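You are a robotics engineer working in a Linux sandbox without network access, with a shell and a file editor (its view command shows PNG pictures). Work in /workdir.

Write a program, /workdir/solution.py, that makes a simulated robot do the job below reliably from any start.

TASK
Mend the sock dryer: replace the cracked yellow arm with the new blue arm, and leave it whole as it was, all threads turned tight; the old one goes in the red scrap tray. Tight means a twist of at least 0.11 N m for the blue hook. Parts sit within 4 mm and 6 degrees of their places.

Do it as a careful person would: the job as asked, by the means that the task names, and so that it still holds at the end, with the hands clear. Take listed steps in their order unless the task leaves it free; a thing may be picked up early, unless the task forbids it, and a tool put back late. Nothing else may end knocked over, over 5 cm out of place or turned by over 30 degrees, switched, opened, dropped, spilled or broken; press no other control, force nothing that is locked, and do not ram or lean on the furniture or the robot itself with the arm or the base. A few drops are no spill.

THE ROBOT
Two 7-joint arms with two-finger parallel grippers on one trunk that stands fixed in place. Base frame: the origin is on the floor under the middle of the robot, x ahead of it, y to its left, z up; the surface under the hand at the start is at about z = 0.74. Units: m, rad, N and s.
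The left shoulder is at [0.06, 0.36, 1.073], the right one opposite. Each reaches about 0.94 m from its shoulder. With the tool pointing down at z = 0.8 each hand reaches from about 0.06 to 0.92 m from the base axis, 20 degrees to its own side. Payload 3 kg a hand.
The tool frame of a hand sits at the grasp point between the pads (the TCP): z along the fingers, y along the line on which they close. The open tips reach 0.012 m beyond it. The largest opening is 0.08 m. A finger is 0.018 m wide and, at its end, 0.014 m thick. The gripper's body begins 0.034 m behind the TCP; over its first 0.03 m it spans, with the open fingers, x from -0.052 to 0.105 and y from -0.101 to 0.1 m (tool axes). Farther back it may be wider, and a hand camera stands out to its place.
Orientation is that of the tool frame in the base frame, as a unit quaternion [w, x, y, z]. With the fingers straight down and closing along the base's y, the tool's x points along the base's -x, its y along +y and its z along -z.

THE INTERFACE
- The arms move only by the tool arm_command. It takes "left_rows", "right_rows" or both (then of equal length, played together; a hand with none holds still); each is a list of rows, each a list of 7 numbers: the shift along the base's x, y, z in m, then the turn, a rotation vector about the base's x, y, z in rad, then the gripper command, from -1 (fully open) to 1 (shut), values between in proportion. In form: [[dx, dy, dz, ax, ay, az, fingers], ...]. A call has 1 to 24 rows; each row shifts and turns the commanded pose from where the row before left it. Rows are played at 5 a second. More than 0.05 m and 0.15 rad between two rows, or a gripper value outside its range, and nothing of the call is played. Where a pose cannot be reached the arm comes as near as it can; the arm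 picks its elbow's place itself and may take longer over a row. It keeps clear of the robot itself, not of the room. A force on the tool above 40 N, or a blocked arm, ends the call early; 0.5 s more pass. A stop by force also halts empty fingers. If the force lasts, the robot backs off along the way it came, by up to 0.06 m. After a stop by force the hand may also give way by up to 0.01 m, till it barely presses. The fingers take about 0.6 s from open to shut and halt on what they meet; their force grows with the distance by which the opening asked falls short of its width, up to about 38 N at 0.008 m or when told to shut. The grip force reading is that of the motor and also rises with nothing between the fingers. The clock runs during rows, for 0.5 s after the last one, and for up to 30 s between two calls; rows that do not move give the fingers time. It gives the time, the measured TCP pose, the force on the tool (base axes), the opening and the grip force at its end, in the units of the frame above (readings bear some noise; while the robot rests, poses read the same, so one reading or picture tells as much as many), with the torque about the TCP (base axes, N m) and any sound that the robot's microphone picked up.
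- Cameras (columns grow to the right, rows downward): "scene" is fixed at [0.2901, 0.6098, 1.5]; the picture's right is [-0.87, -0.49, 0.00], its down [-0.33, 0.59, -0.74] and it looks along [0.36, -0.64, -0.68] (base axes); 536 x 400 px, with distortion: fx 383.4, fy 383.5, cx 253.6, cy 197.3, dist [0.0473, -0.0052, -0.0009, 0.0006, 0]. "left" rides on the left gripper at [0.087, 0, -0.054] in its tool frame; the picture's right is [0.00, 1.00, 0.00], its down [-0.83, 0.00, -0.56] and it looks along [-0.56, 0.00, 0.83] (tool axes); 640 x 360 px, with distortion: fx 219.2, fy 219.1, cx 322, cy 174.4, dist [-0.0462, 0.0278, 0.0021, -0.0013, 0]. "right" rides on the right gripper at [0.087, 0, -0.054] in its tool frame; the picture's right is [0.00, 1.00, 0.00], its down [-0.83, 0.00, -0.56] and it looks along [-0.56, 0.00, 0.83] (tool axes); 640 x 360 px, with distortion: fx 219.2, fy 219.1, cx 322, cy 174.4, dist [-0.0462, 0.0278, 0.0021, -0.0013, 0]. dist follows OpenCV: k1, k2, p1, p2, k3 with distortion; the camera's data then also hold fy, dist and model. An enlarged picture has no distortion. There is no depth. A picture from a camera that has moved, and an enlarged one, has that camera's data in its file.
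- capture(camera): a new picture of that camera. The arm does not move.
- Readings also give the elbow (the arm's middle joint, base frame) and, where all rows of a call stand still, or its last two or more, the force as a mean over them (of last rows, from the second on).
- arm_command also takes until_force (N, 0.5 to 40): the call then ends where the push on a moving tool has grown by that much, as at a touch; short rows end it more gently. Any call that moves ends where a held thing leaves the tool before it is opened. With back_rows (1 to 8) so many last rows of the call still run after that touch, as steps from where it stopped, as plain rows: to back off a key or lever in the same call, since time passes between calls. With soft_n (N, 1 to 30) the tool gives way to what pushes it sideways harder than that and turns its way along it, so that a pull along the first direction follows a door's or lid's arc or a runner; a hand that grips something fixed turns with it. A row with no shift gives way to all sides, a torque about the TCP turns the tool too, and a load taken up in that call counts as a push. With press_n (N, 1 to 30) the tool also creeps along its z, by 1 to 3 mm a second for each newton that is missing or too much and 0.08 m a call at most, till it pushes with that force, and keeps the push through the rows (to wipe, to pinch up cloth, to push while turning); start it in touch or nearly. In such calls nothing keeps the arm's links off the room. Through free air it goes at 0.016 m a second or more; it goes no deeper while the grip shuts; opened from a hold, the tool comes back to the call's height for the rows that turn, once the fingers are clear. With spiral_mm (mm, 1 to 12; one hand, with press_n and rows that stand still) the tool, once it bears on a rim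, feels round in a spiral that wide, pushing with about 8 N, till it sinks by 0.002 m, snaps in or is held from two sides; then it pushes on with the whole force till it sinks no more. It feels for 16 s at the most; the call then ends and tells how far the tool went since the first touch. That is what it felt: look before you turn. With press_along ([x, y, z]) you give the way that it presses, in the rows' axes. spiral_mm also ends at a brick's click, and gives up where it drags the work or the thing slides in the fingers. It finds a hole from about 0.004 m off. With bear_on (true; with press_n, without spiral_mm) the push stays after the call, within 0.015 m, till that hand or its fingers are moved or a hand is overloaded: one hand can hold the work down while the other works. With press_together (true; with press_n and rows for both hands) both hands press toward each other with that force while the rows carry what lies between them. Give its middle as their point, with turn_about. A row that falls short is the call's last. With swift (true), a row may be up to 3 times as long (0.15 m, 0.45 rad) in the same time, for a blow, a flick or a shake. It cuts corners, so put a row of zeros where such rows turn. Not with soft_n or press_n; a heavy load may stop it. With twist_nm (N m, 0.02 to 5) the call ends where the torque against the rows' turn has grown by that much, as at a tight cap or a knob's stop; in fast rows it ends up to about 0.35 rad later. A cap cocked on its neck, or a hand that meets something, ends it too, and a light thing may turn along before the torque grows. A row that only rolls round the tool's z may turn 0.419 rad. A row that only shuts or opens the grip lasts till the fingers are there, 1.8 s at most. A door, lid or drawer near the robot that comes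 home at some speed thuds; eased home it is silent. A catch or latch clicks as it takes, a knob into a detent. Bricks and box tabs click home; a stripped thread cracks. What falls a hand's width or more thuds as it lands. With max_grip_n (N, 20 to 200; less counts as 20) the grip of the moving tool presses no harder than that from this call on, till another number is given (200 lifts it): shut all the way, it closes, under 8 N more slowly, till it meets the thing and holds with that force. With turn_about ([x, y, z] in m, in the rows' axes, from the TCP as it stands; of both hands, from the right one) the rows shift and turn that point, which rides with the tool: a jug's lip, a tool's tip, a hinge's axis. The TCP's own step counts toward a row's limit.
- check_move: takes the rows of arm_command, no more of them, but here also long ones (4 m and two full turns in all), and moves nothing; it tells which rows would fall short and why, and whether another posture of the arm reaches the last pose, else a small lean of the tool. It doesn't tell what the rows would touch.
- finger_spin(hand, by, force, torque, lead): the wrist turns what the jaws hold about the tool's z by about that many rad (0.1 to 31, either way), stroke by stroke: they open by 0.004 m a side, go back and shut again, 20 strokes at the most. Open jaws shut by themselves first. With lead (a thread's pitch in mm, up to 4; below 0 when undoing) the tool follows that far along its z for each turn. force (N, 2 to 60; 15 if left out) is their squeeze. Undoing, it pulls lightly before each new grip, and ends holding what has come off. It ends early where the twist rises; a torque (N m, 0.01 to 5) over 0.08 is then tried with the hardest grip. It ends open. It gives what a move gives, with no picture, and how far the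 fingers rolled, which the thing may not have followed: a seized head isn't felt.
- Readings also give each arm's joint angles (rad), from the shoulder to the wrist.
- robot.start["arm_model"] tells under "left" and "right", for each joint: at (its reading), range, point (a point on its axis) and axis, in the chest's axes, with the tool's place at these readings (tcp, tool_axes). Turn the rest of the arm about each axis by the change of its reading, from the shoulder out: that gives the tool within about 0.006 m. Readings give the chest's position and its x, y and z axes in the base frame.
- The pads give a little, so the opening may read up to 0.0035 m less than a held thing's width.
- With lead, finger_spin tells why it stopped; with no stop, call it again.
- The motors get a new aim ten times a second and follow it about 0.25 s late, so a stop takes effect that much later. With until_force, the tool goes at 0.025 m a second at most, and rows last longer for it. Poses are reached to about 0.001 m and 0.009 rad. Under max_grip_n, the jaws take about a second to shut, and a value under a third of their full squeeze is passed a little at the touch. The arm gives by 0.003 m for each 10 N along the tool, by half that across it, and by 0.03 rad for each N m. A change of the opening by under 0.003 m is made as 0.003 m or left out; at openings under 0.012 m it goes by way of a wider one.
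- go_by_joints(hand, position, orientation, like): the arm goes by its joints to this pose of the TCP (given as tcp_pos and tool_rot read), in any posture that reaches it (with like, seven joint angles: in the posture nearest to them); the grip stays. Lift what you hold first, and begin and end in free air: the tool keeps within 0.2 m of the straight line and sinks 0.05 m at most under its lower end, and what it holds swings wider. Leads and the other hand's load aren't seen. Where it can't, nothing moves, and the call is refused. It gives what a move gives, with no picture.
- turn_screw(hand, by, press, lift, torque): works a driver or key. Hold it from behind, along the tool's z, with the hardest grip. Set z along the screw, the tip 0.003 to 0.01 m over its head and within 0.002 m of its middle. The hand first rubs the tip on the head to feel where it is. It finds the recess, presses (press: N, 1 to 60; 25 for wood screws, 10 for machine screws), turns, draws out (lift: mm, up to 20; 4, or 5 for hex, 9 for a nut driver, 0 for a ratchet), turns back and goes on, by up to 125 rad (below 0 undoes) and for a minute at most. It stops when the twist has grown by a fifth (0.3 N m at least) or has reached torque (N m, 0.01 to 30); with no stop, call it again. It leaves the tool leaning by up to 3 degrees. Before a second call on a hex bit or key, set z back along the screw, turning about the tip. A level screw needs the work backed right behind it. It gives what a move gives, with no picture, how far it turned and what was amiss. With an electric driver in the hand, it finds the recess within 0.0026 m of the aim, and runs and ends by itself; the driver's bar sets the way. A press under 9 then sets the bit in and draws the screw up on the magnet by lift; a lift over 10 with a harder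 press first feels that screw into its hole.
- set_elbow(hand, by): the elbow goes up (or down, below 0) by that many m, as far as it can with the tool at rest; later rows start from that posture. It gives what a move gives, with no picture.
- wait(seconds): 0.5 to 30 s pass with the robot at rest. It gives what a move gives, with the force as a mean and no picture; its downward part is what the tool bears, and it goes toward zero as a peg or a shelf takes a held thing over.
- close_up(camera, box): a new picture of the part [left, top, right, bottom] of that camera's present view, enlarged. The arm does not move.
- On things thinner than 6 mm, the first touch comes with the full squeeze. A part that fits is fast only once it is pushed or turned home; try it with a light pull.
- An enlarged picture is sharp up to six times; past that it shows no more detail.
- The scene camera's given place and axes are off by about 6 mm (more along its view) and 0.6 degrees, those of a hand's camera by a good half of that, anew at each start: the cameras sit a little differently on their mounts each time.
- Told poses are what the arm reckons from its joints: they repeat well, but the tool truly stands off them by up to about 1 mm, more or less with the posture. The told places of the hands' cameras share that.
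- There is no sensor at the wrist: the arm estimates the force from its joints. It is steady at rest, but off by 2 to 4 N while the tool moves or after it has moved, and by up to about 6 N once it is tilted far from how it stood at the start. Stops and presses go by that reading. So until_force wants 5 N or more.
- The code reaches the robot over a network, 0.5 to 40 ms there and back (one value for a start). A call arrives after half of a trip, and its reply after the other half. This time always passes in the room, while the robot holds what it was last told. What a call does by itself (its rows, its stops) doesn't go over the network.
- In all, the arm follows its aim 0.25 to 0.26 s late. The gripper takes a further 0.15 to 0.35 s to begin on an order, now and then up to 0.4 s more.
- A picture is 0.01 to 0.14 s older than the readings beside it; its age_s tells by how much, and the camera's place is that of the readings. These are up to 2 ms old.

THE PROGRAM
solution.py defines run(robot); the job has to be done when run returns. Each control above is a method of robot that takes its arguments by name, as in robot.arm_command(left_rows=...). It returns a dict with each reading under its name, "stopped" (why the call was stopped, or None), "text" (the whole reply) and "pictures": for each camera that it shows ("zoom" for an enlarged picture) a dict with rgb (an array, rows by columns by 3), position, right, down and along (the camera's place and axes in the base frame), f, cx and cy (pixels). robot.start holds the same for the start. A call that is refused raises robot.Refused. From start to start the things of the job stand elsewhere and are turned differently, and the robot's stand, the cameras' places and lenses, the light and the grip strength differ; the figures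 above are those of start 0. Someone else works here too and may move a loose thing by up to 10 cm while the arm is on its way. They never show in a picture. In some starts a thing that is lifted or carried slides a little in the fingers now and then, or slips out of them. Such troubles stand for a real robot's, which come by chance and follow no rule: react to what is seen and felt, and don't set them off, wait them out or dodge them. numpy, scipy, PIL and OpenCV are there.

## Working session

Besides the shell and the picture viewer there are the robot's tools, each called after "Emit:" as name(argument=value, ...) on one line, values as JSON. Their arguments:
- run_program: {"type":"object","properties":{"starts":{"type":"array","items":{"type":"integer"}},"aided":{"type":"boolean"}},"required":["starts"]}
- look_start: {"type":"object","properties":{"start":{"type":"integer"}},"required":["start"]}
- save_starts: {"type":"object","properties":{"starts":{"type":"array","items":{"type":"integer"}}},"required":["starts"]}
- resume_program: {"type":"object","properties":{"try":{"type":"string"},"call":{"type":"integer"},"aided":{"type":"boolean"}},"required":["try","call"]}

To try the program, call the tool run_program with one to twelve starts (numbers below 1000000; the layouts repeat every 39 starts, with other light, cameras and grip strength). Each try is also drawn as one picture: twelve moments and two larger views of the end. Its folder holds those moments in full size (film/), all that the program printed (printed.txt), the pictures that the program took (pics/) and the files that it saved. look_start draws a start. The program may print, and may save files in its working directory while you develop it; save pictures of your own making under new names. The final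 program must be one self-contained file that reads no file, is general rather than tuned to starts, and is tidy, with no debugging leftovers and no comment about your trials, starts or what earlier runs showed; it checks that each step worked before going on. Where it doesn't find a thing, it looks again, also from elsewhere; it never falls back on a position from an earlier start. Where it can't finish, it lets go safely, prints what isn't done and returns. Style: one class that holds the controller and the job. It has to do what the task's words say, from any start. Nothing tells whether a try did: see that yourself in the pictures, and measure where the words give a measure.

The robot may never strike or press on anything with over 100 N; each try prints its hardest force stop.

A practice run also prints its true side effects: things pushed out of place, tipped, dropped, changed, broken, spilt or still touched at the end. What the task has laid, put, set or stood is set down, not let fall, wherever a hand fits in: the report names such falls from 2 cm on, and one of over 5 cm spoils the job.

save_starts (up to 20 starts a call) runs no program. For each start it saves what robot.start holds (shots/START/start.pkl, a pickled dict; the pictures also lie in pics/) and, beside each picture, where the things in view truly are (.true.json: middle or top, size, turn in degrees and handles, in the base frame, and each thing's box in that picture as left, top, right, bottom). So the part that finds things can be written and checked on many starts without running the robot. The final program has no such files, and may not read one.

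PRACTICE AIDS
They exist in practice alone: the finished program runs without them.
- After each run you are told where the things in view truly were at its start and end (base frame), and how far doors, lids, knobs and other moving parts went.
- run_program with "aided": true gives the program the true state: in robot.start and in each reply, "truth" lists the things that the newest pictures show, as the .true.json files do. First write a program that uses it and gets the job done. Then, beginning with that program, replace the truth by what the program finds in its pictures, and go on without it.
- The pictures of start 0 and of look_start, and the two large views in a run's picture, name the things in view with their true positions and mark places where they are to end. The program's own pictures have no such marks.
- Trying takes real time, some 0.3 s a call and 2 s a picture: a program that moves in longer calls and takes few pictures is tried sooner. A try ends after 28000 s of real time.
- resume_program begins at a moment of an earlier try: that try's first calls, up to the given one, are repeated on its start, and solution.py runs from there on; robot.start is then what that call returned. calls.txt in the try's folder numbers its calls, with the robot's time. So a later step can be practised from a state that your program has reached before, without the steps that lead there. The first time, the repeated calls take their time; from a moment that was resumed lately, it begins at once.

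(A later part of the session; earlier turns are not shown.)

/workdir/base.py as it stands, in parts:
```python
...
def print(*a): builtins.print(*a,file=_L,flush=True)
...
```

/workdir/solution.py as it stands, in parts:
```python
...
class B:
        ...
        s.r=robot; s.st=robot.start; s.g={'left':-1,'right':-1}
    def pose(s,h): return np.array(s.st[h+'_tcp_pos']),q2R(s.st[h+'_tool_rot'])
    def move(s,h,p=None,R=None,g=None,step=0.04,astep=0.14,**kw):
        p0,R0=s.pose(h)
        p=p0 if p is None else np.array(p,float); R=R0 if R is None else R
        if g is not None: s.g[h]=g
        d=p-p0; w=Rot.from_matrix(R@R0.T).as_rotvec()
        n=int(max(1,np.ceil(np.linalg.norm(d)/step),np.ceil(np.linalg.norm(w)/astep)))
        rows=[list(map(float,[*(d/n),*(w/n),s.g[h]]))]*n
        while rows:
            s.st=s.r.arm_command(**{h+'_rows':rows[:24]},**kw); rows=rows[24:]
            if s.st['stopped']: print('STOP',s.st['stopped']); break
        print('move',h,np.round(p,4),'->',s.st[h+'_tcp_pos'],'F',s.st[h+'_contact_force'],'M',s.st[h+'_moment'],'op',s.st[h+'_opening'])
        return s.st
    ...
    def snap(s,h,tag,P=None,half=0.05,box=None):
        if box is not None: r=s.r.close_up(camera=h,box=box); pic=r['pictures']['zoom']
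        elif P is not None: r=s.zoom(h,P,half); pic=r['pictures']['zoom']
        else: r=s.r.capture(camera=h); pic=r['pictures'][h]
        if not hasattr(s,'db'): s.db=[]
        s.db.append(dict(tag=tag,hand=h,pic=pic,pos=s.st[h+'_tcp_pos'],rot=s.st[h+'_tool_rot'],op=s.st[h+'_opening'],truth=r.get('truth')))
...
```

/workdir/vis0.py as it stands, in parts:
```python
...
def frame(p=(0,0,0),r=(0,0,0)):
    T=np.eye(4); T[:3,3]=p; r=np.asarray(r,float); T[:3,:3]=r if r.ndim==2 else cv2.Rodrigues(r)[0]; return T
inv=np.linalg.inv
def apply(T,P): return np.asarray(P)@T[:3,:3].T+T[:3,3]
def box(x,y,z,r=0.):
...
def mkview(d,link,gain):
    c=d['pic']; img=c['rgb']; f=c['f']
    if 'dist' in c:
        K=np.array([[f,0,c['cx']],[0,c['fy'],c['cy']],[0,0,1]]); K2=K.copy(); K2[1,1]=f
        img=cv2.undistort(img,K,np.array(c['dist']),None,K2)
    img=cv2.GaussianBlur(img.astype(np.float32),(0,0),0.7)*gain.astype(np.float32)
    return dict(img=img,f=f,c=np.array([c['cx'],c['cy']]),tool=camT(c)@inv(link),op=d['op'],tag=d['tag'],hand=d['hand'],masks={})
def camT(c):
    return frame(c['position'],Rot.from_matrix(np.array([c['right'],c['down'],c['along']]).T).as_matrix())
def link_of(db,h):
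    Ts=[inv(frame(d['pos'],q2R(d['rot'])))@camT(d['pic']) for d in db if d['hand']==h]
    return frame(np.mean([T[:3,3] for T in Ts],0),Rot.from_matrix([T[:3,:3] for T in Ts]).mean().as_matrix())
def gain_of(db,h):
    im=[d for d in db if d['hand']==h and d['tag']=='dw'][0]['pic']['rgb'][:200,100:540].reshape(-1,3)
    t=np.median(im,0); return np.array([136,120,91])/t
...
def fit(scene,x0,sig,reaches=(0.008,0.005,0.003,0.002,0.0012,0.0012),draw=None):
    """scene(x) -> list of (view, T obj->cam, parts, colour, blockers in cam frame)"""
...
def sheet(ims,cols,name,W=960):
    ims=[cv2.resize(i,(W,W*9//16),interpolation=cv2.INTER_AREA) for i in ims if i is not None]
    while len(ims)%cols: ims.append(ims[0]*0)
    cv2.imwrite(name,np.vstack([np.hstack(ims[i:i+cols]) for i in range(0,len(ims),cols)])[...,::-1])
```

View /workdir/m.png

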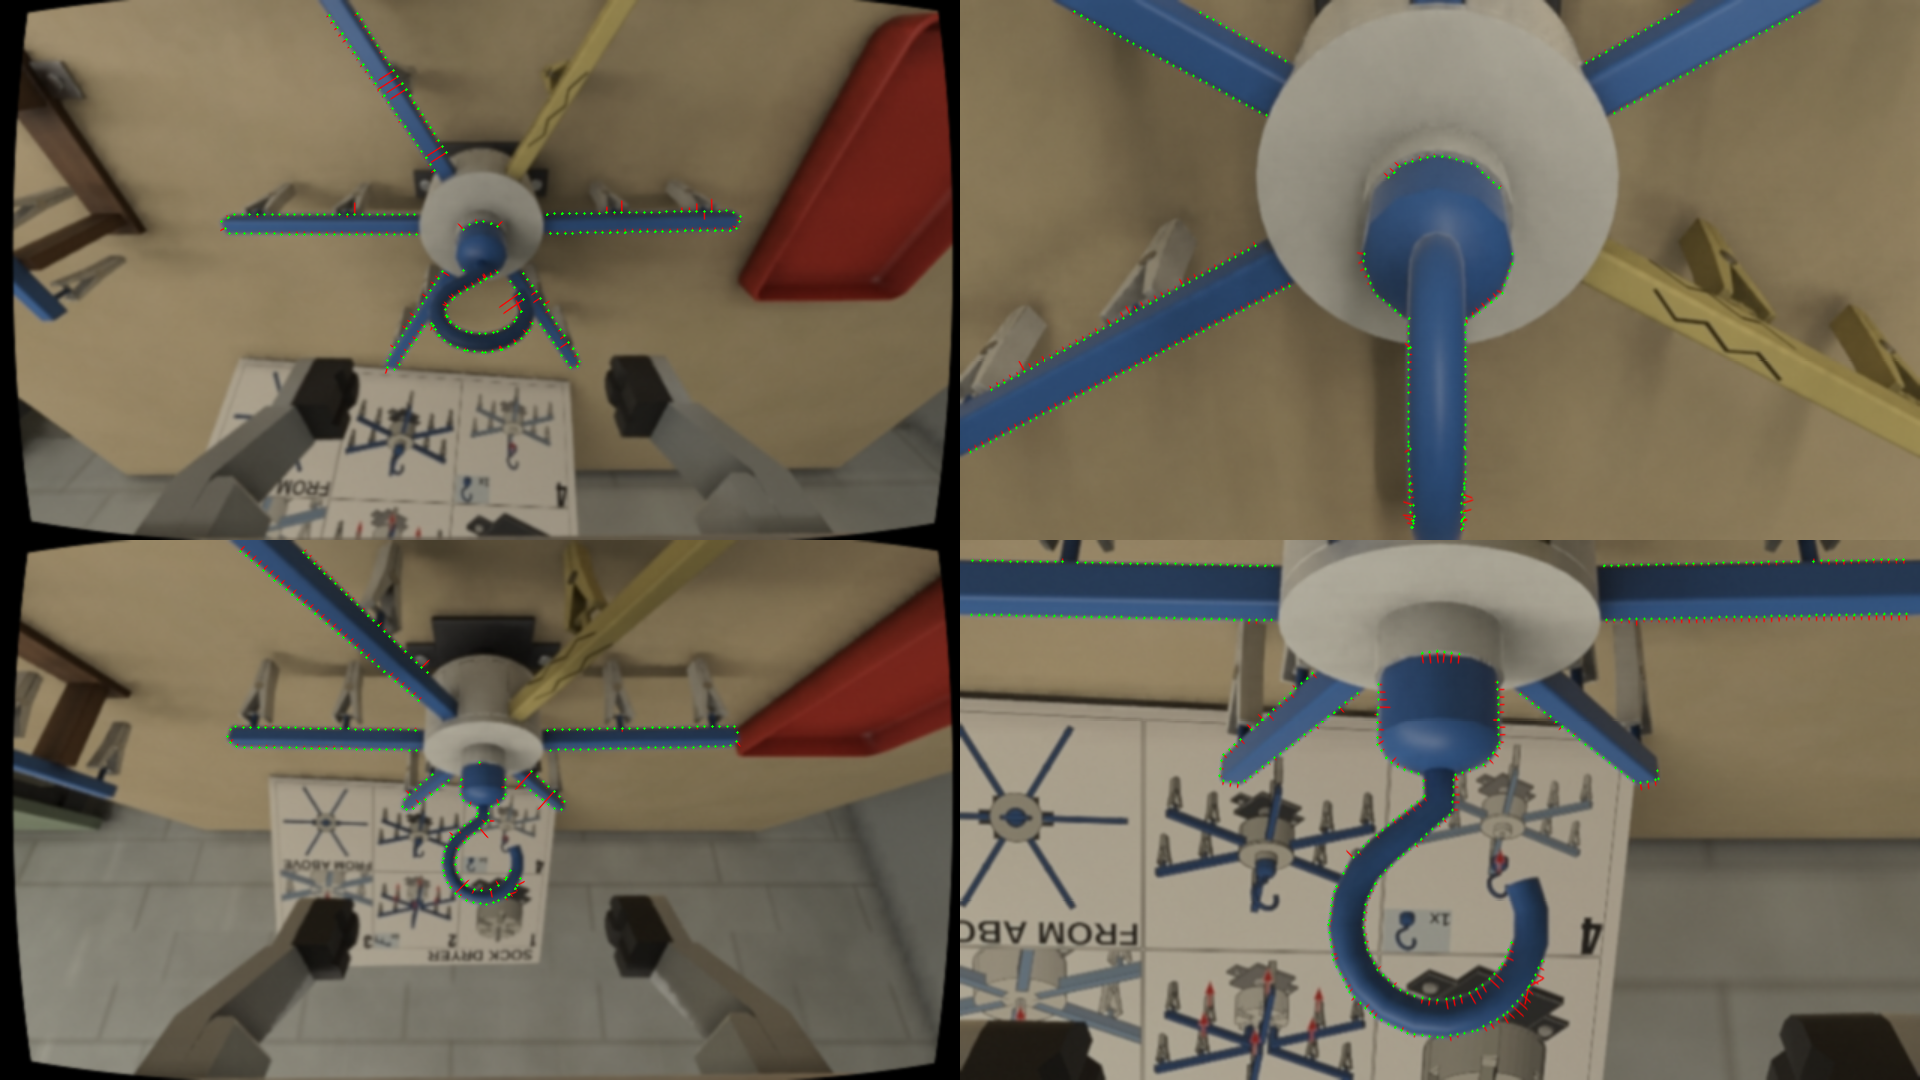

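```bash
cd /workdir; cat > m2.py <<'E'
from vis0 import *
np.set_printoptions(precision=2,suppress=True,linewidth=200)
mounts=pickle.load(open('mounts.pkl','rb'))
def pads(op,p):
    zt,zb,yi,yo,yb=p
    return [np.vstack([box((-.009,.009),sorted((s*(op/2+yi),s*(op/2+yo))),(zb,zt)),box((-.003,.003),sorted((s*(op/2+yb),s*(op/2+yo))),(-.003,.003))]) for s in (1,-1)]
def stems(op):
    return [np.vstack([box((-.0105,.0105),sorted((s*(op/2+.008),s*(op/2+.018))),(-.012,-.004)),box((-.014,.014),sorted((s*(op/2+.014),s*(op/2+.04))),(-.06,-.034))]) for s in (1,-1)]
ims=[]
for s,h,M in mounts:
    db=pickle.load(open(f'runs/014_start{s}/db.pkl','rb'))
    link=link_of(db,h); g=gain_of(db,h)
    V=[mkview(d,link,g) for d in db if d['hand']==h and d['tag'] in('fz','fzz')]
    def scene(x):
        C=inv(M)@frame((x[5],x[6],0),(x[7],0,x[8]))
        return [(v,C,pads(v['op'],x[:5]),'black',[apply(C,b) for b in stems(v['op'])]) for v in V]
    dr=[None]
    x,q,e=fit(scene,[0.012,-0.009,0.001,0.0105,0,0,0,0,0],[0.002]*7+[0.01]*2,reaches=(0.004,0.003,0.002,0.001,0.0006),draw=dr)
    print(s,h,x*1000,round(q,2),round(e,2))
    if s==0 and h=='right' or s==3 and h=='left': ims+=[dr[1],dr[3]]
sheet(ims,2,'m.png')
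E
python3 m2.py
```

```text
0 right [10.95 -3.75  0.02  9.3   0.   -0.43  0.36  2.57  1.79] 0.87 0.28
0 left [11.18 -9.    0.    9.3   0.   -0.56 -0.29 -4.6  -8.84] 0.66 0.25
3 right [12.68 -9.    0.07  9.35  0.   -1.03 -0.01  1.51 -4.64] 0.61 0.24
3 left [ 8.63 -6.26  0.11  9.38 -0.22  0.03  0.02 -2.73 -1.83] 0.87 0.29
8 right [10.08 -4.49  0.08  9.35 -0.04 -0.25  0.07 -0.44  1.38] 0.86 0.25
8 left [  9.13  -5.68   0.09   9.32   0.     0.03  -0.01  -0.96 -12.95] 0.87 0.34
20 right [ 8.38 -6.29  0.08  9.39 -0.05 -0.29 -0.51 -3.23 10.39] 0.85 0.26
20 left [ 7.73 -6.91  0.13  9.35 -0.24 -0.02 -0.11 -3.77  1.39] 0.84 0.26
```

View /workdir/m.png

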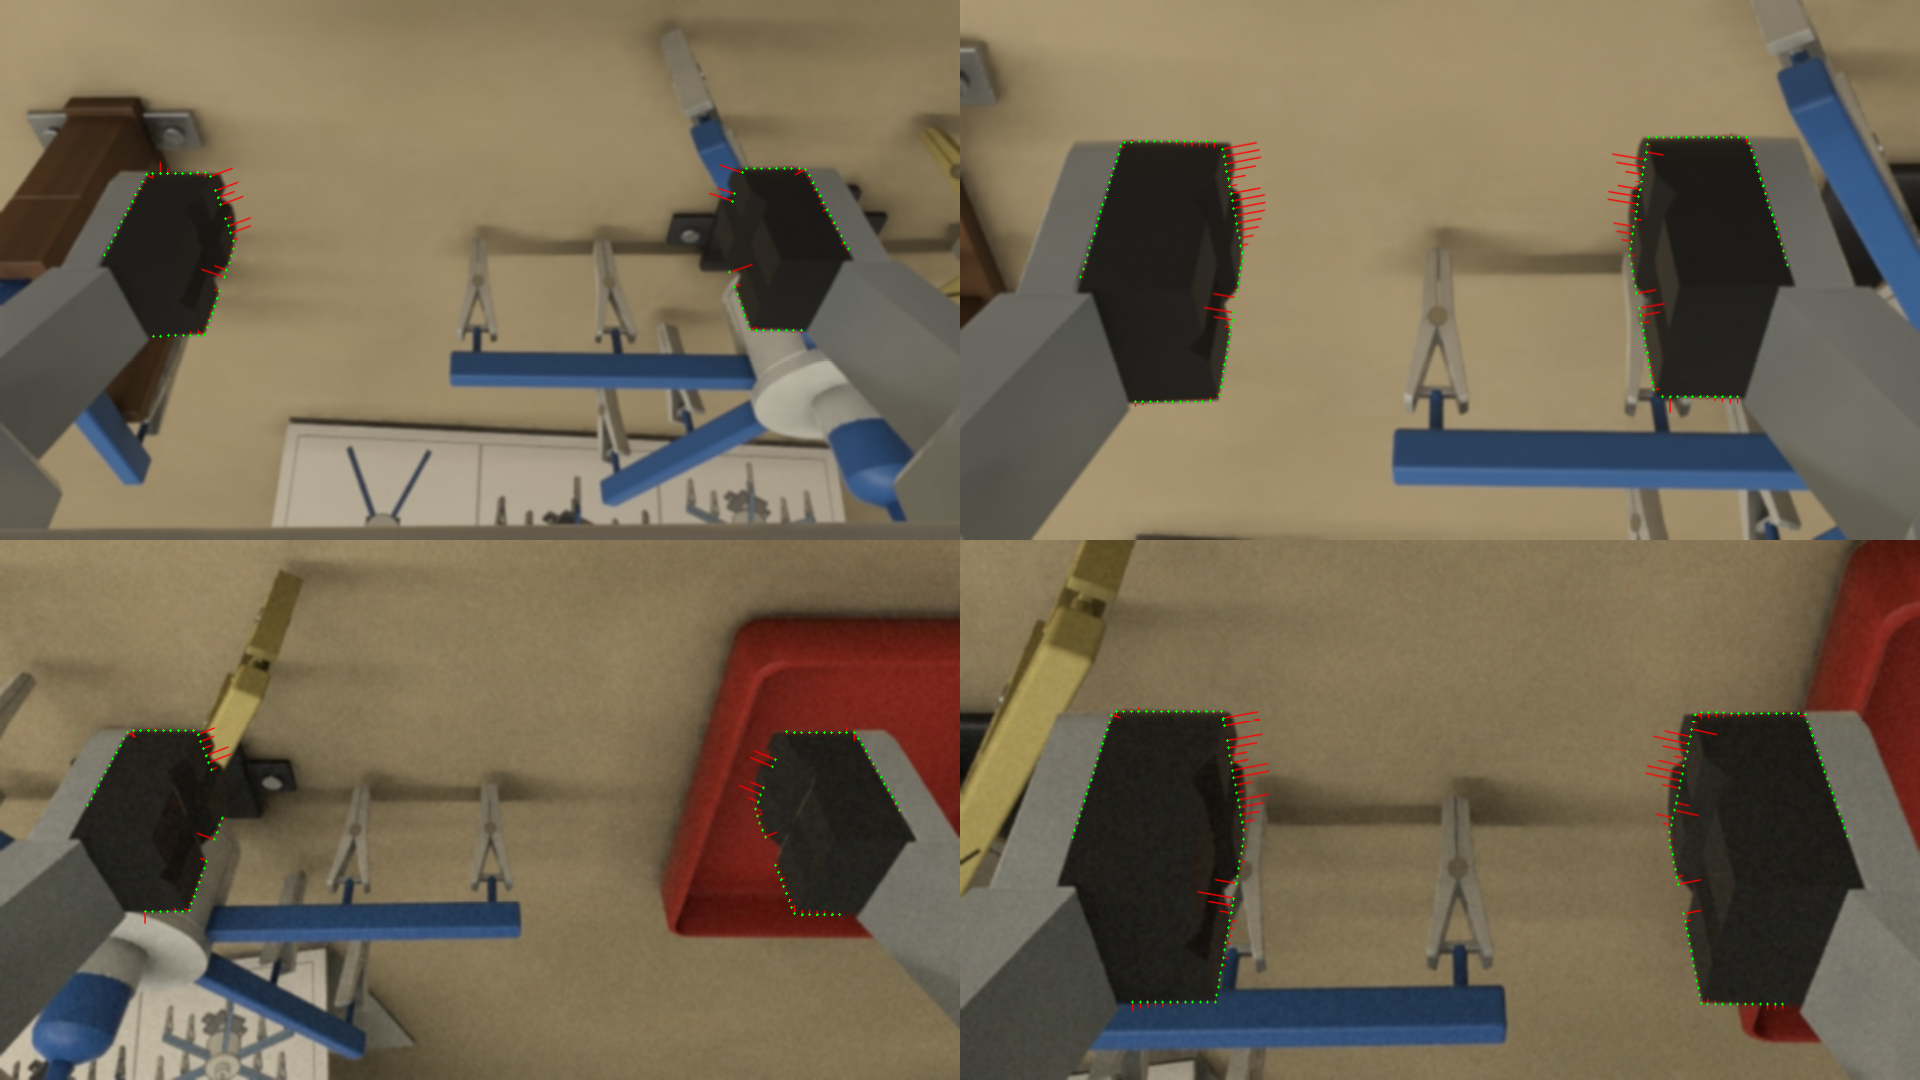

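```bash
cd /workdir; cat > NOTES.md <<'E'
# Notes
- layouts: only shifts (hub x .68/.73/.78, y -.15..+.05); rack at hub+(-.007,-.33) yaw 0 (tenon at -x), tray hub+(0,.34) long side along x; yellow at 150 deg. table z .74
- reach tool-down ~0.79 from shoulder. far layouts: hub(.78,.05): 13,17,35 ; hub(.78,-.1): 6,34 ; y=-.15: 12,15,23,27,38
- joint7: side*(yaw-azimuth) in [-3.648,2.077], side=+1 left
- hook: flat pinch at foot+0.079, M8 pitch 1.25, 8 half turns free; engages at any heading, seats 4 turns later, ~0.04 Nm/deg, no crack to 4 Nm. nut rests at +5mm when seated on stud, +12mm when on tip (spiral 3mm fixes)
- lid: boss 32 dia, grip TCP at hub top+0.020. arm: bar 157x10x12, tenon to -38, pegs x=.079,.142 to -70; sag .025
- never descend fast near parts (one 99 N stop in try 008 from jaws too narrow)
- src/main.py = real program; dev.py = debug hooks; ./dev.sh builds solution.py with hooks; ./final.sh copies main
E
cat > src/main.py <<'E'
"""Mend the sock dryer: swap the cracked yellow arm for the new blue one.

The hook is unscrewed, the hub lid lifted off, the old arm laid in the scrap tray, the new
arm let into its slot, and lid and hook are put back and tightened.  All parts are found by
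fitting the outlines of simple solid models to the hand cameras' pictures.
Poses are 4 x 4 matrices; lengths are in m, angles in rad.
"""
import cv2
import numpy as np
from numpy.linalg import inv, norm
from scipy.spatial.transform import Rotation


def frame(shift=(0, 0, 0), turn=(0, 0, 0)):
    """Pose from a shift and a rotation vector or matrix."""
    turn = np.asarray(turn, float)
    pose = np.eye(4)
    pose[:3, :3] = turn if turn.ndim == 2 else cv2.Rodrigues(turn)[0]
    pose[:3, 3] = shift
    return pose


def apply(pose, points):
    return np.asarray(points, float) @ pose[:3, :3].T + pose[:3, 3]


def rotvec(pose):
    return Rotation.from_matrix(pose[:3, :3]).as_rotvec()


def heading(pose):
    """The part of a pose's rotation that is a turn about the vertical."""
    _, _, z, w = Rotation.from_matrix(pose[:3, :3]).as_quat()
    return wrap(2 * np.arctan2(z, w))


def tilt(pose):
    return np.arccos(np.clip(pose[2, 2], -1, 1))


def wrap(angle, period=2 * np.pi):
    return (angle + period / 2) % period - period / 2


def raised(pose, by):
    return frame((0, 0, by)) @ pose


def box(xs, ys, zs, bevel=0.0):
    """Corner points of a box, with rounded edges if a bevel is given."""
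    cuts = [(0, 1, 1), (1, 0, 1), (1, 1, 0), (.3, .3, 1), (.3, 1, .3), (1, .3, .3)]
    cuts = bevel * np.array(cuts if bevel else cuts[:1])
    return np.vstack([np.array([x, y, z]) + cuts * (i, j, k)
                      for i, x in zip((1, -1), sorted(xs))
                      for j, y in zip((1, -1), sorted(ys))
                      for k, z in zip((1, -1), sorted(zs))])


def lathe(profile, sides=36):
    """Corner points of a solid of revolution about z; profile holds (radius, z) pairs."""
    a = np.arange(sides) * 2 * np.pi / sides
    return np.vstack([np.c_[r * np.cos(a), r * np.sin(a), np.full(sides, z)] for r, z in profile])


def wire(path, radius):
    """Convex pieces of a round wire along a path in the x-z plane."""
    path = np.array(path)
    ways = np.gradient(path, axis=0)
    ways /= norm(ways, axis=1)[:, None]
    c, s = radius * np.cos(np.arange(12) * np.pi / 6), radius * np.sin(np.arange(12) * np.pi / 6)
    rings = [np.c_[x - c * dz, s, z + c * dx] for (x, z), (dx, dz) in zip(path, ways)]
    return [np.vstack(rings[i:i + 2]) for i in range(len(rings) - 1)]


class DryerRepair:
    """Robot control, vision and the job."""

    SIDE = {"left": 1, "right": -1}
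    DOWN = np.diag([-1.0, 1.0, -1.0, 1.0])
    REACH = 0.79                     # from the shoulder, with the fingers pointing down
    TABLE_COLOUR = np.array([136.0, 120.0, 91.0])

    # The dryer's frame: middle of the hub's top, x along the slot to be mended.
    HUB_HEIGHT, SLOT_START, ARM_SAG = 0.081, 0.016, 0.025
    HUB = lathe([(0.039, -0.05), (0.039, 0.0)], 16)
    STUD = lathe([(0.004, 0.0), (0.004, 0.033)], 8)
    PITCH = 0.00125
    # An arm's frame: top of the bar's inner end, x along the bar.
    BAR = box((0, 0.157), (-0.005, 0.005), (-0.0118, 0), 0.0014)
    TENON = box((0, 0.012), (-0.0048, 0.0048), (-0.038, -0.01), 0.001)
    PEGS = [np.vstack([box((x - 0.009, x + 0.009), (-0.005, 0.005), (-0.024, -0.02)),
                       box((x - 0.003, x + 0.003), (-0.005, 0.005), (-0.07, -0.066))])
            for x in (0.079, 0.142)]
    RACK_HEIGHT = 0.092
    RACK = [box((-0.01, 0.024), (-0.014, 0.014), (-0.092, -0.013)),
            box((0.104, 0.116), (-0.01, 0.01), (-0.092, -0.013)),
            box((-0.012, 0.125), (-0.015, 0.015), (-0.092, -0.085))]
    # Lid, hook and tray have their frames in the middle of their undersides.
    LID_HEIGHT = 0.018
    LID = [lathe([(0.038, 0), (0.038, 0.005)]), lathe([(0.016, 0.005), (0.016, 0.018)], 16)]
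    HOOK = [lathe([(0.015, 0), (0.015, 0.016), (0.0127, 0.0195), (0.006, 0.0223)], 12)] + wire(
        [(0, 0.02), (0, 0.032)] + [(0.021 * np.cos(a), 0.0593 + 0.021 * np.sin(a))
                                   for a in np.radians(np.linspace(-128, -385, 15))], 0.0039)
    TRAY = [np.vstack([box((-0.115, 0.115), (-0.075, 0.075), (0.024, 0.03), 0.003),
                       box((-0.104, 0.104), (-0.064, 0.064), (0, 0.004))])]
    TRAY_FLOOR = 0.004

    # name: (colour, pieces of that colour, other pieces)
    THINGS = {"hook": ("blue", HOOK, []),
              "lid": ("grey", LID, []),
              "old arm": ("yellow", [BAR, TENON] + PEGS, []),
              "new arm": ("blue", [BAR, TENON], PEGS),
              "tray": ("red", TRAY, [])}
    # name: (grasp point in the thing's frame, width there, opening on the way to it)
    GRASPS = {"hook": ((0, 0, 0.079), 0.008, 0.04),
              "lid": ((0, 0, 0.0195), 0.032, 0.054),
              "old arm": ((0.11, 0, -0.004), 0.01, 0.032),
              "new arm": ((0.08, 0, -0.004), 0.01, 0.032)}

    def __init__(self, robot):
        self.robot = robot
        self.now = robot.start
        self.table = 0.74
        self.jaws = dict.fromkeys(self.SIDE, -1.0)
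        self.shoulder, self.roll_range, self.told_mount, self.mount, self.gain = {}, {}, {}, {}, {}
        for hand in self.SIDE:
            model = robot.start["arm_model"][hand]
            self.shoulder[hand] = np.add(robot.start["chest position"], model["point"][0])
            self.roll_range[hand] = np.sort(self.SIDE[hand] * np.array(model["range"][-1]))
            picture = robot.start["pictures"][hand]
            self.told_mount[hand] = inv(self.tool(hand)) @ self.told_camera(picture)
            self.mount[hand] = self.told_mount[hand]
            self.gain[hand] = self.white_balance(picture)
        self.dryer = {}              # hand: the dryer's pose as that hand sees it
        self.pose = {}               # name: last known pose of a thing that is not in a hand
        self.held = {}               # hand: (name, pose of the thing in the tool's frame)
        self.rack = None
        self.survey_views = []

    # ------------------------------------------------------------------ moving

    def tool(self, hand):
        w, x, y, z = self.now[hand + "_tool_rot"]
        return frame(self.now[hand + "_tcp_pos"], Rotation.from_quat([x, y, z, w]).as_matrix())

    def opening(self, hand):
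        return self.now[hand + "_opening"]

    def pointing_down(self, place, yaw):
        """Tool pose with the fingers down and the camera looking along yaw."""
        return frame(place, (0, 0, yaw)) @ self.DOWN

    def azimuth(self, hand, place):
        dx, dy = place[:2] - self.shoulder[hand][:2]
        return np.arctan2(dy, dx)

    def stretch(self, hand, place):
        return norm(place[:2] - self.shoulder[hand][:2])

    def roll(self, hand, pose):
        """How far the wrist is turned from the middle of its range at this tool pose."""
        middle = self.azimuth(hand, pose[:3, 3]) + self.roll_range[hand].mean()
        return wrap(heading(pose @ self.DOWN) - middle)

    def roll_limit(self, hand):
        return np.ptp(self.roll_range[hand]) / 2 - 0.2

    def can_reach(self, hand, pose):
        return (0.22 < self.stretch(hand, pose[:3, 3]) < self.REACH
                and abs(self.roll(hand, pose)) < self.roll_limit(hand))

    def play(self, hand, steps, **options):
        """Play rows of (shift, turn) with the present grip; returns why they stopped, if they did."""
        rows = [[*map(float, step), self.jaws[hand]] for step in steps]
        for first in range(0, len(rows), 24):
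            self.now = self.robot.arm_command(**{hand + "_rows": rows[first:first + 24]}, **options)
            if self.now["stopped"]:
                break
        return self.now["stopped"]

    def follow(self, hand, poses, **options):
        poses = [self.tool(hand)] + list(poses)
        return self.play(hand, [np.r_[b[:3, 3] - a[:3, 3], rotvec(b @ inv(a))]
                                for a, b in zip(poses, poses[1:])], **options)

    def line(self, hand, start, goal, step):
        """Poses on a straight line that turn the wrist the way its range allows."""
        ends = [pose @ self.DOWN for pose in (start, goal)]
        yaws = [heading(end) for end in ends]
        leans = [rotvec(frame(turn=(0, 0, -yaw)) @ end) for yaw, end in zip(yaws, ends)]
        turn = wrap(yaws[1] - yaws[0])
        if abs(turn) > 0.3:
            turn += 2 * np.pi * round((self.roll(hand, goal) - self.roll(hand, start) - turn) / (2 * np.pi))
        shift = goal[:3, 3] - start[:3, 3]
        rows = max(norm(shift) / step, (abs(turn) + norm(leans[1] - leans[0])) / 0.13)
        pace = np.ones(max(1, int(np.ceil(rows))))
        if rows > 2:
            pace = np.r_[0.5, pace, 0.5]
        return [frame(start[:3, 3] + t * shift, (0, 0, yaws[0] + t * turn))
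                @ frame(turn=leans[0] + t * (leans[1] - leans[0])) @ self.DOWN
                for t in np.cumsum(pace) / pace.sum()]

    def go(self, hand, goal, step=0.04, **options):
        return self.follow(hand, self.line(hand, self.tool(hand), goal, step), **options)

    def move(self, hand, goal, step=0.04):
        """Move through free air; anything that stops the arm is a fault."""
        for _ in range(3):
            stopped = self.go(hand, goal, step)
            self.check_grip(hand)
            if stopped:
                raise RuntimeError(f"the {hand} arm was stopped: {stopped}")
            if norm(self.tool(hand)[:3, 3] - goal[:3, 3]) < 0.006:
                return
        raise RuntimeError(f"the {hand} hand cannot reach {goal[:3, 3].round(3)}")

    def settle(self, hand, goal, point=(0, 0, 0)):
        """Move, then correct until the given point of the tool is right to a fraction of a mm."""
        self.move(hand, goal)
        for _ in range(4):
            tool = self.tool(hand)
            if norm(apply(tool, point) - apply(goal, point)) < 0.0004 and norm(rotvec(goal @ inv(tool))) < 0.006:
                break
            self.move(hand, goal)

    def travel(self, hand, goal, height=0.0):
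        """Rise to a height that clears everything, cross over and come down to the goal."""
        start = self.tool(hand)
        top = max(self.table + max(height, 0.21), goal[2, 3])
        poses = [start]
        for pose in (raised(start, max(0.0, top - start[2, 3])), raised(goal, top - goal[2, 3]), goal):
            if norm(pose - poses[-1]) > 0.002:
                poses += self.line(hand, poses[-1], pose, 0.04)
        if len(poses) > 1:
            stopped = self.follow(hand, poses[1:])
            self.check_grip(hand)
            if stopped:
                raise RuntimeError(f"the {hand} arm was stopped: {stopped}")
        if norm(self.tool(hand)[:3, 3] - goal[:3, 3]) > 0.006:
            self.move(hand, goal)

    def feel(self, hand, goal, force=8):
        """Go slowly toward the goal until something bears; returns the distance left."""
        left = np.inf
        for _ in range(3):
            stopped = self.go(hand, goal, 0.004, until_force=force)
            self.check_grip(hand)
            before, left = left, norm(self.tool(hand)[:3, 3] - goal[:3, 3])
            if not stopped or before - left < 0.0007:
                break
        return left

    def set_opening(self, hand, width):
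        self.jaws[hand] = float(np.clip(1 - width / 0.04, -1, 1))
        self.play(hand, [np.zeros(6)] * 3)

    def check_grip(self, hand):
        """Raise LookupError if the thing that the hand should hold has left it."""
        if hand in self.held:
            name, in_hand = self.held[hand]
            if self.opening(hand) < 0.5 * self.GRASPS[name][1]:
                del self.held[hand]
                self.pose[name] = self.tool(hand) @ in_hand
                raise LookupError(f"the {name} slipped out of the {hand} hand")

    def release(self, hand, width):
        name, in_hand = self.held.pop(hand)
        self.pose[name] = self.tool(hand) @ in_hand
        self.set_opening(hand, width)

    def park(self, hand):
        home = self.pointing_down(np.r_[self.shoulder[hand][:2] + (0.27, 0), self.table + 0.33], 0)
        if norm(self.tool(hand) - home) > 0.03:
            self.travel(hand, home)

    def work_with(self, hand):
        self.park(self.other(hand))

    def other(self, hand):
        return "left" if hand == "right" else "right"

    # ------------------------------------------------------------------ pictures

    @staticmethod
    def told_camera(picture):
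        axes = np.array([picture["right"], picture["down"], picture["along"]]).T
        return frame(picture["position"], Rotation.from_matrix(axes).as_matrix())

    def white_balance(self, picture):
        """Colour gains that give the table top, which fills the middle of the view, its usual colour."""
        rows, columns = picture["rgb"].shape[:2]
        patch = cv2.blur(picture["rgb"].astype(np.float32), (5, 5))
        patch = patch[rows // 5:3 * rows // 5, columns // 3:2 * columns // 3].reshape(-1, 3) + 1
        hue = np.log(patch[:, [0, 2]] / patch[:, 1:2])
        trials = hue[::97]
        alike = norm(hue[None, ::7] - trials[:, None], axis=2) < 0.05
        usual = trials[alike.sum(1).argmax()]
        return self.TABLE_COLOUR / np.median(patch[norm(hue - usual, axis=1) < 0.08], axis=0)

    def view(self, hand, picture):
        """A picture without distortion or colour cast, with the tool's pose when it was taken."""
        rgb, f = picture["rgb"], picture["f"]
        seen = np.ones(rgb.shape[:2], np.uint8)
        if "dist" in picture:
            lens = [np.array([[f, 0, picture["cx"]], [0, fy, picture["cy"]], [0, 0, 1]])
                    for fy in (picture["fy"], f)]
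            maps = cv2.initUndistortRectifyMap(lens[0], np.array(picture["dist"]), None, lens[1],
                                               seen.shape[::-1], cv2.CV_32FC1)
            rgb = cv2.remap(rgb, *maps, cv2.INTER_LINEAR, borderMode=cv2.BORDER_REPLICATE)
            seen = cv2.remap(seen, *maps, cv2.INTER_NEAREST)
        seen[max(0, int(picture["cy"] + 0.76 * f)):] = 0
        seen = cv2.erode(seen, np.ones((9, 9), np.uint8), borderValue=0)
        rgb = cv2.GaussianBlur(rgb.astype(np.float32), (0, 0), 0.7) * np.float32(self.gain[hand])
        return {"hand": hand, "rgb": rgb, "seen": seen, "f": f, "centre": np.array([picture["cx"], picture["cy"]]),
                "tool": self.told_camera(picture) @ inv(self.told_mount[hand]),
                "opening": self.opening(hand), "masks": {}}

    def look(self, hand, points=None):
        """Take a picture with a hand's camera; given points, an enlarged one that holds them."""
        if points is None:
            return self.view(hand, self.robot.capture(camera=hand)["pictures"][hand])
        wide = self.robot.start["pictures"][hand]
        size = np.array(wide["rgb"].shape[1::-1])
        lens = {"f": wide["f"], "centre": np.array([wide["cx"], wide["cy"]])}
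        pixels = np.clip(self.pixels(lens, apply(inv(self.tool(hand) @ self.mount[hand]), points)), 0, size)
        low, high = pixels.min(0), pixels.max(0)
        span = size * np.clip(((high - low + 30) / size).max(), 0.2, 0.9)
        corner = np.clip((low + high - span) / 2, 0, size - span)
        reply = self.robot.close_up(camera=hand, box=[int(v) for v in (*corner, *(corner + span))])
        return self.view(hand, reply["pictures"]["zoom"])

    def camera(self, view):
        return view["tool"] @ self.mount[view["hand"]]

    @staticmethod
    def pixels(view, points):
        """Picture coordinates of points given in the camera's frame."""
        return points[..., :2] / np.maximum(points[..., 2:], 0.01) * view["f"] + view["centre"]

    @staticmethod
    def mask(view, colour):
        """How much each pixel looks like the named colour, from 0 to 1."""
        if colour not in view["masks"]:
            logs = np.log(cv2.GaussianBlur(view["rgb"], (0, 0), 0.8) + 6)
            red, blue = logs[..., 0] - logs[..., 1], logs[..., 2] - logs[..., 1]
            dark = np.percentile(logs[::4, ::4, 1], 75) - logs[..., 1]
            tests = {"blue": [(blue - red, 0.2, 0.55)],
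                     "yellow": [(blue, -0.38, -0.52), (red, 0.35, 0.25)],
                     "red": [(red, 0.55, 0.8)],
                     "brown": [(red, 0.22, 0.32), (red, 0.8, 0.6)],
                     "grey": [(blue - red, -0.32, -0.18), (blue - red, 0.4, 0.2), (dark, 1.1, 0.8)],
                     "black": [(dark, 0.6, 1.1), (abs(blue - red), 0.6, 0.4)],
                     "table": [(np.hypot(red - 0.12, blue + 0.26), 0.17, 0.11), (dark, 1.0, 0.8)]}[colour]
            view["masks"][colour] = np.float32(np.prod(
                [np.clip((value - no) / (yes - no), 0, 1) for value, no, yes in tests], axis=0))
        return view["masks"][colour]

    def shadow(self, view, pieces):
        """The pixels covered by convex pieces given in the camera's frame."""
        image = np.zeros_like(view["seen"])
        for piece in pieces:
            if piece[:, 2].max() > 0.012:
                corners = np.clip(self.pixels(view, piece), -4000, 4000) * 8
                cv2.fillConvexPoly(image, cv2.convexHull(corners.round().astype(np.int32)), 1, shift=3)
        return image

    @staticmethod
    def fingers(opening, margin=0.0012):
        """The two pads and the two finger stems in the tool's frame."""
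        pads, stems = [], []
        for side in (1, -1):
            def across(near, far):
                return side * (opening / 2 + near), side * (opening / 2 + far)
            pads.append(box((-0.0092 - margin, 0.0088 + margin), across(0.0001, 0.0093 + 5 * margin),
                            (-0.0052 - margin, 0.0095 + margin)))
            stems.append(np.vstack([box((-0.0105, 0.0105), across(0.008, 0.018), (-0.012, -0.004)),
                                    box((-0.014, 0.014), across(0.014, 0.04), (-0.06, -0.034))]))
        return pads, stems

    def in_the_way(self, view, pieces=()):
        """The fingers and the given pieces of the room, in the camera's frame."""
        to_camera = inv(self.mount[view["hand"]])
        pads, stems = self.fingers(view["opening"])
        return ([apply(to_camera, piece) for piece in pads + stems]
                + [apply(to_camera @ inv(view["tool"]), piece) for piece in pieces])

    # ------------------------------------------------------------------ fitting models

    def outline(self, view, pose, pieces, hiders):
        """Points on a model's visible outline (in its own frame) and the outward directions there."""
        placed = [apply(pose, piece) for piece in pieces]
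        points, normals = [np.zeros((0, 3))], [np.zeros((0, 2))]
        for piece, corners in zip(pieces, placed):
            if corners[:, 2].min() < 0.012:
                continue
            flat = self.pixels(view, corners)
            a = cv2.convexHull(np.float32(flat), returnPoints=False).ravel()
            b = np.roll(a, -1)
            sides = flat[b] - flat[a]
            lengths = norm(sides, axis=1)
            ends = np.r_[0, np.cumsum(lengths)]
            along = np.arange(2.5, ends[-1], 5)
            i = np.searchsorted(ends, along) - 1
            t = (along - ends[i]) / lengths[i]
            t = t * corners[a[i], 2] / (t * corners[a[i], 2] + (1 - t) * corners[b[i], 2])
            points.append(piece[a[i]] + t[:, None] * (piece[b[i]] - piece[a[i]]))
            normals.append(sides[i, ::-1] * (1, -1) / lengths[i, None])
        points, normals = np.vstack(points), np.vstack(normals)
        flat = self.pixels(view, apply(pose, points))
        clear = view["seen"] & ~self.shadow(view, hiders)
        free = clear & ~self.shadow(view, placed)
        keep = (self.sample(clear, flat - 2 * normals) > 0) & (self.sample(free, flat + 3 * normals) > 0)
        return points[keep], normals[keep]

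    @staticmethod
    def sample(image, pixels):
        """The image's values at the nearest pixels; 0 outside it."""
        column, row = np.moveaxis(pixels.round().astype(int), -1, 0)
        rows, columns = image.shape
        inside = (column >= 0) & (column < columns) & (row >= 0) & (row < rows)
        return image[row.clip(0, rows - 1), column.clip(0, columns - 1)] * inside

    def edges(self, view, colour, pixels, normals, reach):
        """Along each normal: how far off the colour ends, and whether it does within reach."""
        half = int(np.ceil(reach.max())) + 6
        steps = np.arange(-half, half + 1)
        grid = [np.float32(pixels[:, k:k + 1] + normals[:, k:k + 1] * steps) for k in (0, 1)]
        member, rgb = (cv2.remap(image, *grid, cv2.INTER_LINEAR, borderMode=cv2.BORDER_REPLICATE)
                       for image in (self.mask(view, colour), view["rgb"]))
        drop = cv2.filter2D(member, -1, np.float32([[1, 1, 1, 0, 0, 0, -1, -1, -1]]) / 3,
                            borderType=cv2.BORDER_REPLICATE)
        slope = norm(np.gradient(rgb, axis=1), axis=2)
        off = np.abs(steps) / reach[:, None]
        score = np.maximum(drop, 0) * np.sqrt(slope) * (1 - off ** 2 / 2) * (off <= 1)
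        row = np.arange(len(pixels))
        best = score.argmax(1).clip(3, 2 * half - 3)
        found = (drop[row, best] > 0.35) & (score[row, best] > 0)
        best += slope[row[:, None], best[:, None] + (-1, 0, 1)].argmax(1) - 1
        a, b, c = (slope[row, best + k] for k in (-1, 0, 1))
        return steps[best] + np.clip((a - c) / (2 * np.minimum(a - 2 * b + c, -1e-3)), -1, 1), found

    def fit(self, models, poses, doubt, reach=0.008):
        """Find the parameters that lay the models' outlines on the edges in their pictures.

        models: (view, pieces, colour, hiders) each; poses(parameters): each model's pose in its
        camera's frame; doubt: how far from zero each parameter may plausibly be.
        Returns the parameters and, for each model, the share of its outline that was matched.
        """
        doubt = np.array(doubt, float)
        x = np.zeros(len(doubt))
        for reach in np.r_[np.geomspace(reach, 0.0012, 5), 0.0012]:
            matches = []
            for (view, pieces, colour, hiders), pose in zip(models, poses(x * doubt)):
                points, normals = self.outline(view, pose, pieces, hiders)
                placed = apply(pose, points)
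                flat, scale = self.pixels(view, placed), view["f"] / placed[:, 2]
                offset, found = np.zeros(0), np.zeros(0, bool)
                if len(points):
                    offset, found = self.edges(view, colour, flat, normals, np.maximum(reach * scale, 2.5))
                matches.append((points[found], normals[found], (flat + normals * offset[:, None])[found],
                                scale[found], len(points)))

            def misfit(x):
                return np.concatenate([((self.pixels(model[0], apply(pose, match[0])) - match[2]) * match[1]).sum(1)
                                       for model, pose, match in zip(models, poses(x * doubt), matches)])

            scale = np.concatenate([match[3] for match in matches])
            noise = np.hypot(0.35, 0.0001 * scale)
            errors = misfit(x)
            slopes = np.stack([(misfit(x + 1e-3 * unit) - errors) / 1e-3 for unit in np.eye(len(x))], 1)
            step = np.zeros(len(x))
            for round_ in range(8):
                width = np.maximum(0.5 * reach * scale * 0.7 ** round_, 1.5 * noise)
                weight = 0.2 / (noise * (1 + ((errors + slopes @ step) / width) ** 2)) ** 2
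                step = -np.linalg.solve(slopes.T @ (slopes * weight[:, None]) + np.eye(len(x)),
                                        slopes.T @ (weight * errors) + x)
            x = x + step
        hits = np.split(np.abs(misfit(x)) < 3.5 * noise, np.cumsum([len(match[0]) for match in matches])[:-1])
        return x * doubt, np.array([hit.sum() / max(match[4], 15) for hit, match in zip(hits, matches)])

    def refine(self, views, pieces, colour, pose, doubt, axes=None, hiders=(), reach=0.008):
        """Fit one model's pose; doubt is its shift and turn along the given axes."""
        axes = pose if axes is None else axes

        def moved(x):
            return axes @ frame(x[:3], x[3:]) @ inv(axes) @ pose

        to_cameras = [inv(self.camera(view)) for view in views]
        x, shares = self.fit([(view, pieces, colour, self.in_the_way(view, hiders)) for view in views],
                             lambda x: [to_camera @ moved(x) for to_camera in to_cameras], doubt, reach)
        return moved(x), shares.mean()

    def from_above(self, view, image, height, corner, cells, cell):
        """An image redrawn as a map of the level plane at the given height."""
        xs, ys = np.meshgrid(corner[0] + cell * np.arange(cells), corner[1] + cell * np.arange(cells))
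        points = apply(inv(self.camera(view)), np.dstack([xs, ys, np.full(xs.shape, height)]))
        flat = np.float32(self.pixels(view, points))
        return cv2.remap(np.float32(image), flat[..., 0], flat[..., 1], cv2.INTER_LINEAR) * (points[..., 2] > 0.02)

    def match(self, view, image, pieces, poses, middle, radius):
        """Slide each level pose of a model over the table; (score, pose) for each, the best first."""
        cell = 0.002 if radius < 0.3 else 0.003
        eye = self.camera(view)[:3, 3]
        centre = np.mean([piece.mean(0) for piece in pieces], axis=0)
        half = int(norm(np.vstack(pieces) - centre, axis=1).max() * 1.5 / cell) + 8
        cells = 2 * (half + int(radius / cell)) + 1
        corner = middle[:2] - cell * (cells // 2)
        maps, found = {}, []
        for pose in poses:
            pose = frame(np.r_[middle[:2] - apply(pose, centre)[:2], 0]) @ pose
            height = round(apply(pose, centre)[2], 3)
            if height not in maps:
                maps[height] = np.float32(self.from_above(view, image, height, corner, cells, cell))
            shape = np.zeros((2 * half + 1,) * 2, np.uint8)
            for piece in pieces:
                rays = apply(pose, piece) - eye
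                flat = (eye[:2] + rays[:, :2] * (height - eye[2]) / rays[:, 2:] - middle[:2]) / cell + half
                cv2.fillConvexPoly(shape, cv2.convexHull((flat * 8).round().astype(np.int32)), 1, shift=3)
            rim = cv2.dilate(shape, np.ones((11, 11), np.uint8)) - cv2.dilate(shape, np.ones((3, 3), np.uint8))
            template = np.float32(shape / max(shape.sum(), 1) - rim / max(rim.sum(), 1))
            _, score, _, at = cv2.minMaxLoc(cv2.matchTemplate(maps[height], template, cv2.TM_CCORR))
            found.append((score, frame(np.r_[cell * (np.array(at) + half - cells // 2), 0]) @ pose))
        return sorted(found, key=lambda item: -item[0])

    # ------------------------------------------------------------------ what stands where

    def slot(self, number=0, sag=0.0):
        """Pose of the arm in one of the six slots, in the dryer's frame."""
        return (frame(turn=(0, 0, number * np.pi / 3)) @ frame((0.03, 0, 0), (0, sag, 0))
                @ frame((self.SLOT_START - 0.03, 0, 0)))

    def sound_arms(self, pieces, sag=ARM_SAG):
        """These pieces of each of the five sound arms, in the dryer's frame."""
        return [apply(self.slot(number, sag), piece) for number in range(1, 6) for piece in pieces]

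    def solids(self, hand, but=()):
        """Convex pieces of all that is known to stand on the table, save the things named."""
        pieces = [apply(self.dryer[hand], piece)
                  for piece in [self.HUB, self.STUD] + self.sound_arms([self.BAR] + self.PEGS)]
        if self.rack is not None:
            pieces += [apply(self.rack, piece) for piece in self.RACK]
        for name, pose in self.pose.items():
            if name not in but:
                pieces += [apply(pose, piece) for piece in self.THINGS[name][1] + self.THINGS[name][2]]
        return pieces

    def lookalikes(self, hand, name):
        """Pieces near which a thing's outline cannot be told from the rest."""
        colour = self.THINGS[name][0]
        own = {"blue": self.sound_arms([self.BAR]), "grey": [self.HUB] + self.sound_arms(self.PEGS)}
        pieces = [apply(self.dryer[hand], piece) for piece in own.get(colour, [])]
        for other, pose in self.pose.items():
            if other != name and self.THINGS[other][0] == colour:
                pieces += [apply(pose, piece) for piece in self.THINGS[other][1]]
        return pieces

    def spot(self, view, name, rests, middle, radius, pieces=None):
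        """Search a picture for a thing in any of the given resting poses; (share matched, pose)."""
        colour = self.THINGS[name][0]
        pieces = pieces or self.THINGS[name][1]
        others = self.lookalikes(view["hand"], name)
        taken = cv2.dilate(self.shadow(view, self.in_the_way(view, others)), np.ones((5, 5), np.uint8))
        image = self.mask(view, colour) * (view["seen"] & ~taken)
        period = {"lid": 0.1, "tray": np.pi}.get(name, 2 * np.pi)
        poses = [frame((0, 0, self.table), (0, 0, yaw)) @ rest
                 for rest in rests for yaw in np.arange(0, period, np.pi / 24)]
        centre = np.mean([piece.mean(0) for piece in pieces], axis=0)
        found = self.match(view, image, pieces, poses, middle, radius)
        if found[0][0] < 0.15:
            return 0.0, None
        found = self.match(view, image, pieces, poses, apply(found[0][1], centre), 0.04)
        fits = [self.refine([view], pieces, colour, pose, (0.01, 0.01, 0.001, 0.01, 0.01, 0.15),
                            frame(apply(pose, centre)), others)[::-1] for _, pose in found[:3]]
        return max(fits, key=lambda item: item[0])

    def find_dryer(self, view):
        """The dryer's pose from its star of arms, or None."""
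        spokes = [apply(self.slot(number), box((0.03, 0.157), (-0.005, 0.005), (-0.01, 0))) for number in range(6)]
        eye = self.camera(view)
        ahead = eye[:3, 3] + eye[:3, 2] * (self.table - eye[2, 3]) / eye[2, 2]
        poses = [frame((0, 0, self.table + self.HUB_HEIGHT), (0, 0, yaw)) for yaw in np.radians(range(0, 60, 4))]
        blue, yellow = self.mask(view, "blue") * view["seen"], self.mask(view, "yellow") * view["seen"]
        score, pose = self.match(view, np.maximum(blue, yellow), spokes, poses, ahead, 0.55)[0]
        if score < 0.25:
            return None
        pose = self.match(view, np.maximum(blue, yellow), spokes, poses, pose[:3, 3], 0.03)[0][1]
        odd = [(yellow - blue)[self.shadow(view, [apply(inv(eye) @ pose, spoke)]) > 0] for spoke in spokes]
        odd = [values.mean() if values.size else -1 for values in odd]
        return pose @ frame(turn=(0, 0, np.argmax(odd) * np.pi / 3)) if max(odd) > 0.15 else None

    def find_spare(self, view):
        """The pose of the new arm on its rack, or None; the rack's block marks the tenon's end."""
        share, pose = self.spot(view, "new arm", [frame((0, 0, self.RACK_HEIGHT))],
                                self.dryer[view["hand"]][:3, 3], 0.6, [self.BAR])
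        if share < 0.5:
            return None
        poses = [pose, pose @ frame((0.157, 0, 0), (0, 0, np.pi))]
        brown = [self.mask(view, "brown")[self.shadow(view, [apply(inv(self.camera(view)) @ pose, self.RACK[0])]) > 0]
                 for pose in poses]
        brown = [values.mean() if values.size else 0 for values in brown]
        return poses[np.argmax(brown)] if max(brown) > 0.35 and np.ptp(brown) > 0.15 else None

    def note(self, view):
        """Add what a wide picture shows to the rough layout."""
        self.survey_views.append(view)
        if not self.dryer:
            pose = self.find_dryer(view)
            if pose is None:
                return
            self.dryer = dict.fromkeys(self.SIDE, pose)
            self.pose.update({"old arm": pose @ self.slot(0, self.ARM_SAG), "lid": pose,
                              "hook": raised(pose, self.LID_HEIGHT)})
        if self.rack is None:
            self.rack = self.find_spare(view)
            if self.rack is not None:
                self.pose["new arm"] = self.rack
        if "tray" not in self.pose:
            share, pose = self.spot(view, "tray", [np.eye(4)], self.dryer[view["hand"]][:3, 3], 0.6)
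            if share > 0.5:
                self.pose["tray"] = pose

    def survey(self):
        """Find dryer, new arm and tray, looking from further places for as long as one is missing."""
        for hand in ("right", "left"):
            self.note(self.view(hand, self.robot.start["pictures"][hand]))
        for ahead, aside in ((0.5, 0.1), (0.5, 0.3), (0.62, 0.2), (0.35, 0.2)):
            for hand in self.SIDE:
                if self.rack is not None and "tray" in self.pose:
                    return
                self.work_with(hand)
                self.travel(hand, self.pointing_down((ahead, self.SIDE[hand] * aside, self.table + 0.38), 0))
                self.note(self.look(hand))
        if self.rack is None or "tray" not in self.pose:
            raise RuntimeError("dryer, new arm and tray were not all found")

    def viewpoint(self, hand, place, height, back=0.1, swing=0.0):
        """A tool pose, height above the table, from which the camera looks at the place."""
        yaw = self.azimuth(hand, place) + swing
        toward = np.array([np.cos(yaw), np.sin(yaw), 0])
        at = np.r_[place[:2], self.table + height] - back * toward
        away = at - self.shoulder[hand]
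        away[2] = 0
        at -= away * max(0.0, 1 - (self.REACH - 0.02) / norm(away))
        return self.pointing_down(at, yaw)

    def calibrate(self, hand):
        """Measure how the hand's camera really sits, from its fingers and two views of the dryer."""
        self.work_with(hand)
        for swing in (0.0, 0.4, -0.4):
            hub = self.dryer[hand][:3, 3]
            wide, close, mounts = [], [], []
            for height, back, width in ((0.3, 0.13, 0.08), (0.22, 0.06, 0.035)):
                self.travel(hand, self.viewpoint(hand, hub, height, back, swing * self.SIDE[hand]))
                self.set_opening(hand, width)
                picture = self.robot.capture(camera=hand)["pictures"][hand]
                mounts.append(inv(self.tool(hand)) @ self.told_camera(picture))
                wide.append(picture)
                span = box((-0.012, 0.012), (-width / 2 - 0.016, width / 2 + 0.016), (-0.008, 0.012))
                close.append(self.look(hand, apply(self.tool(hand), span)))
            self.told_mount[hand] = frame(np.mean(mounts, axis=0)[:3, 3],
                                          Rotation.from_matrix(np.array(mounts)[:, :3, :3]).mean().as_matrix())
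            wide = [dict(self.view(hand, picture), opening=view["opening"]) for picture, view in zip(wide, close)]
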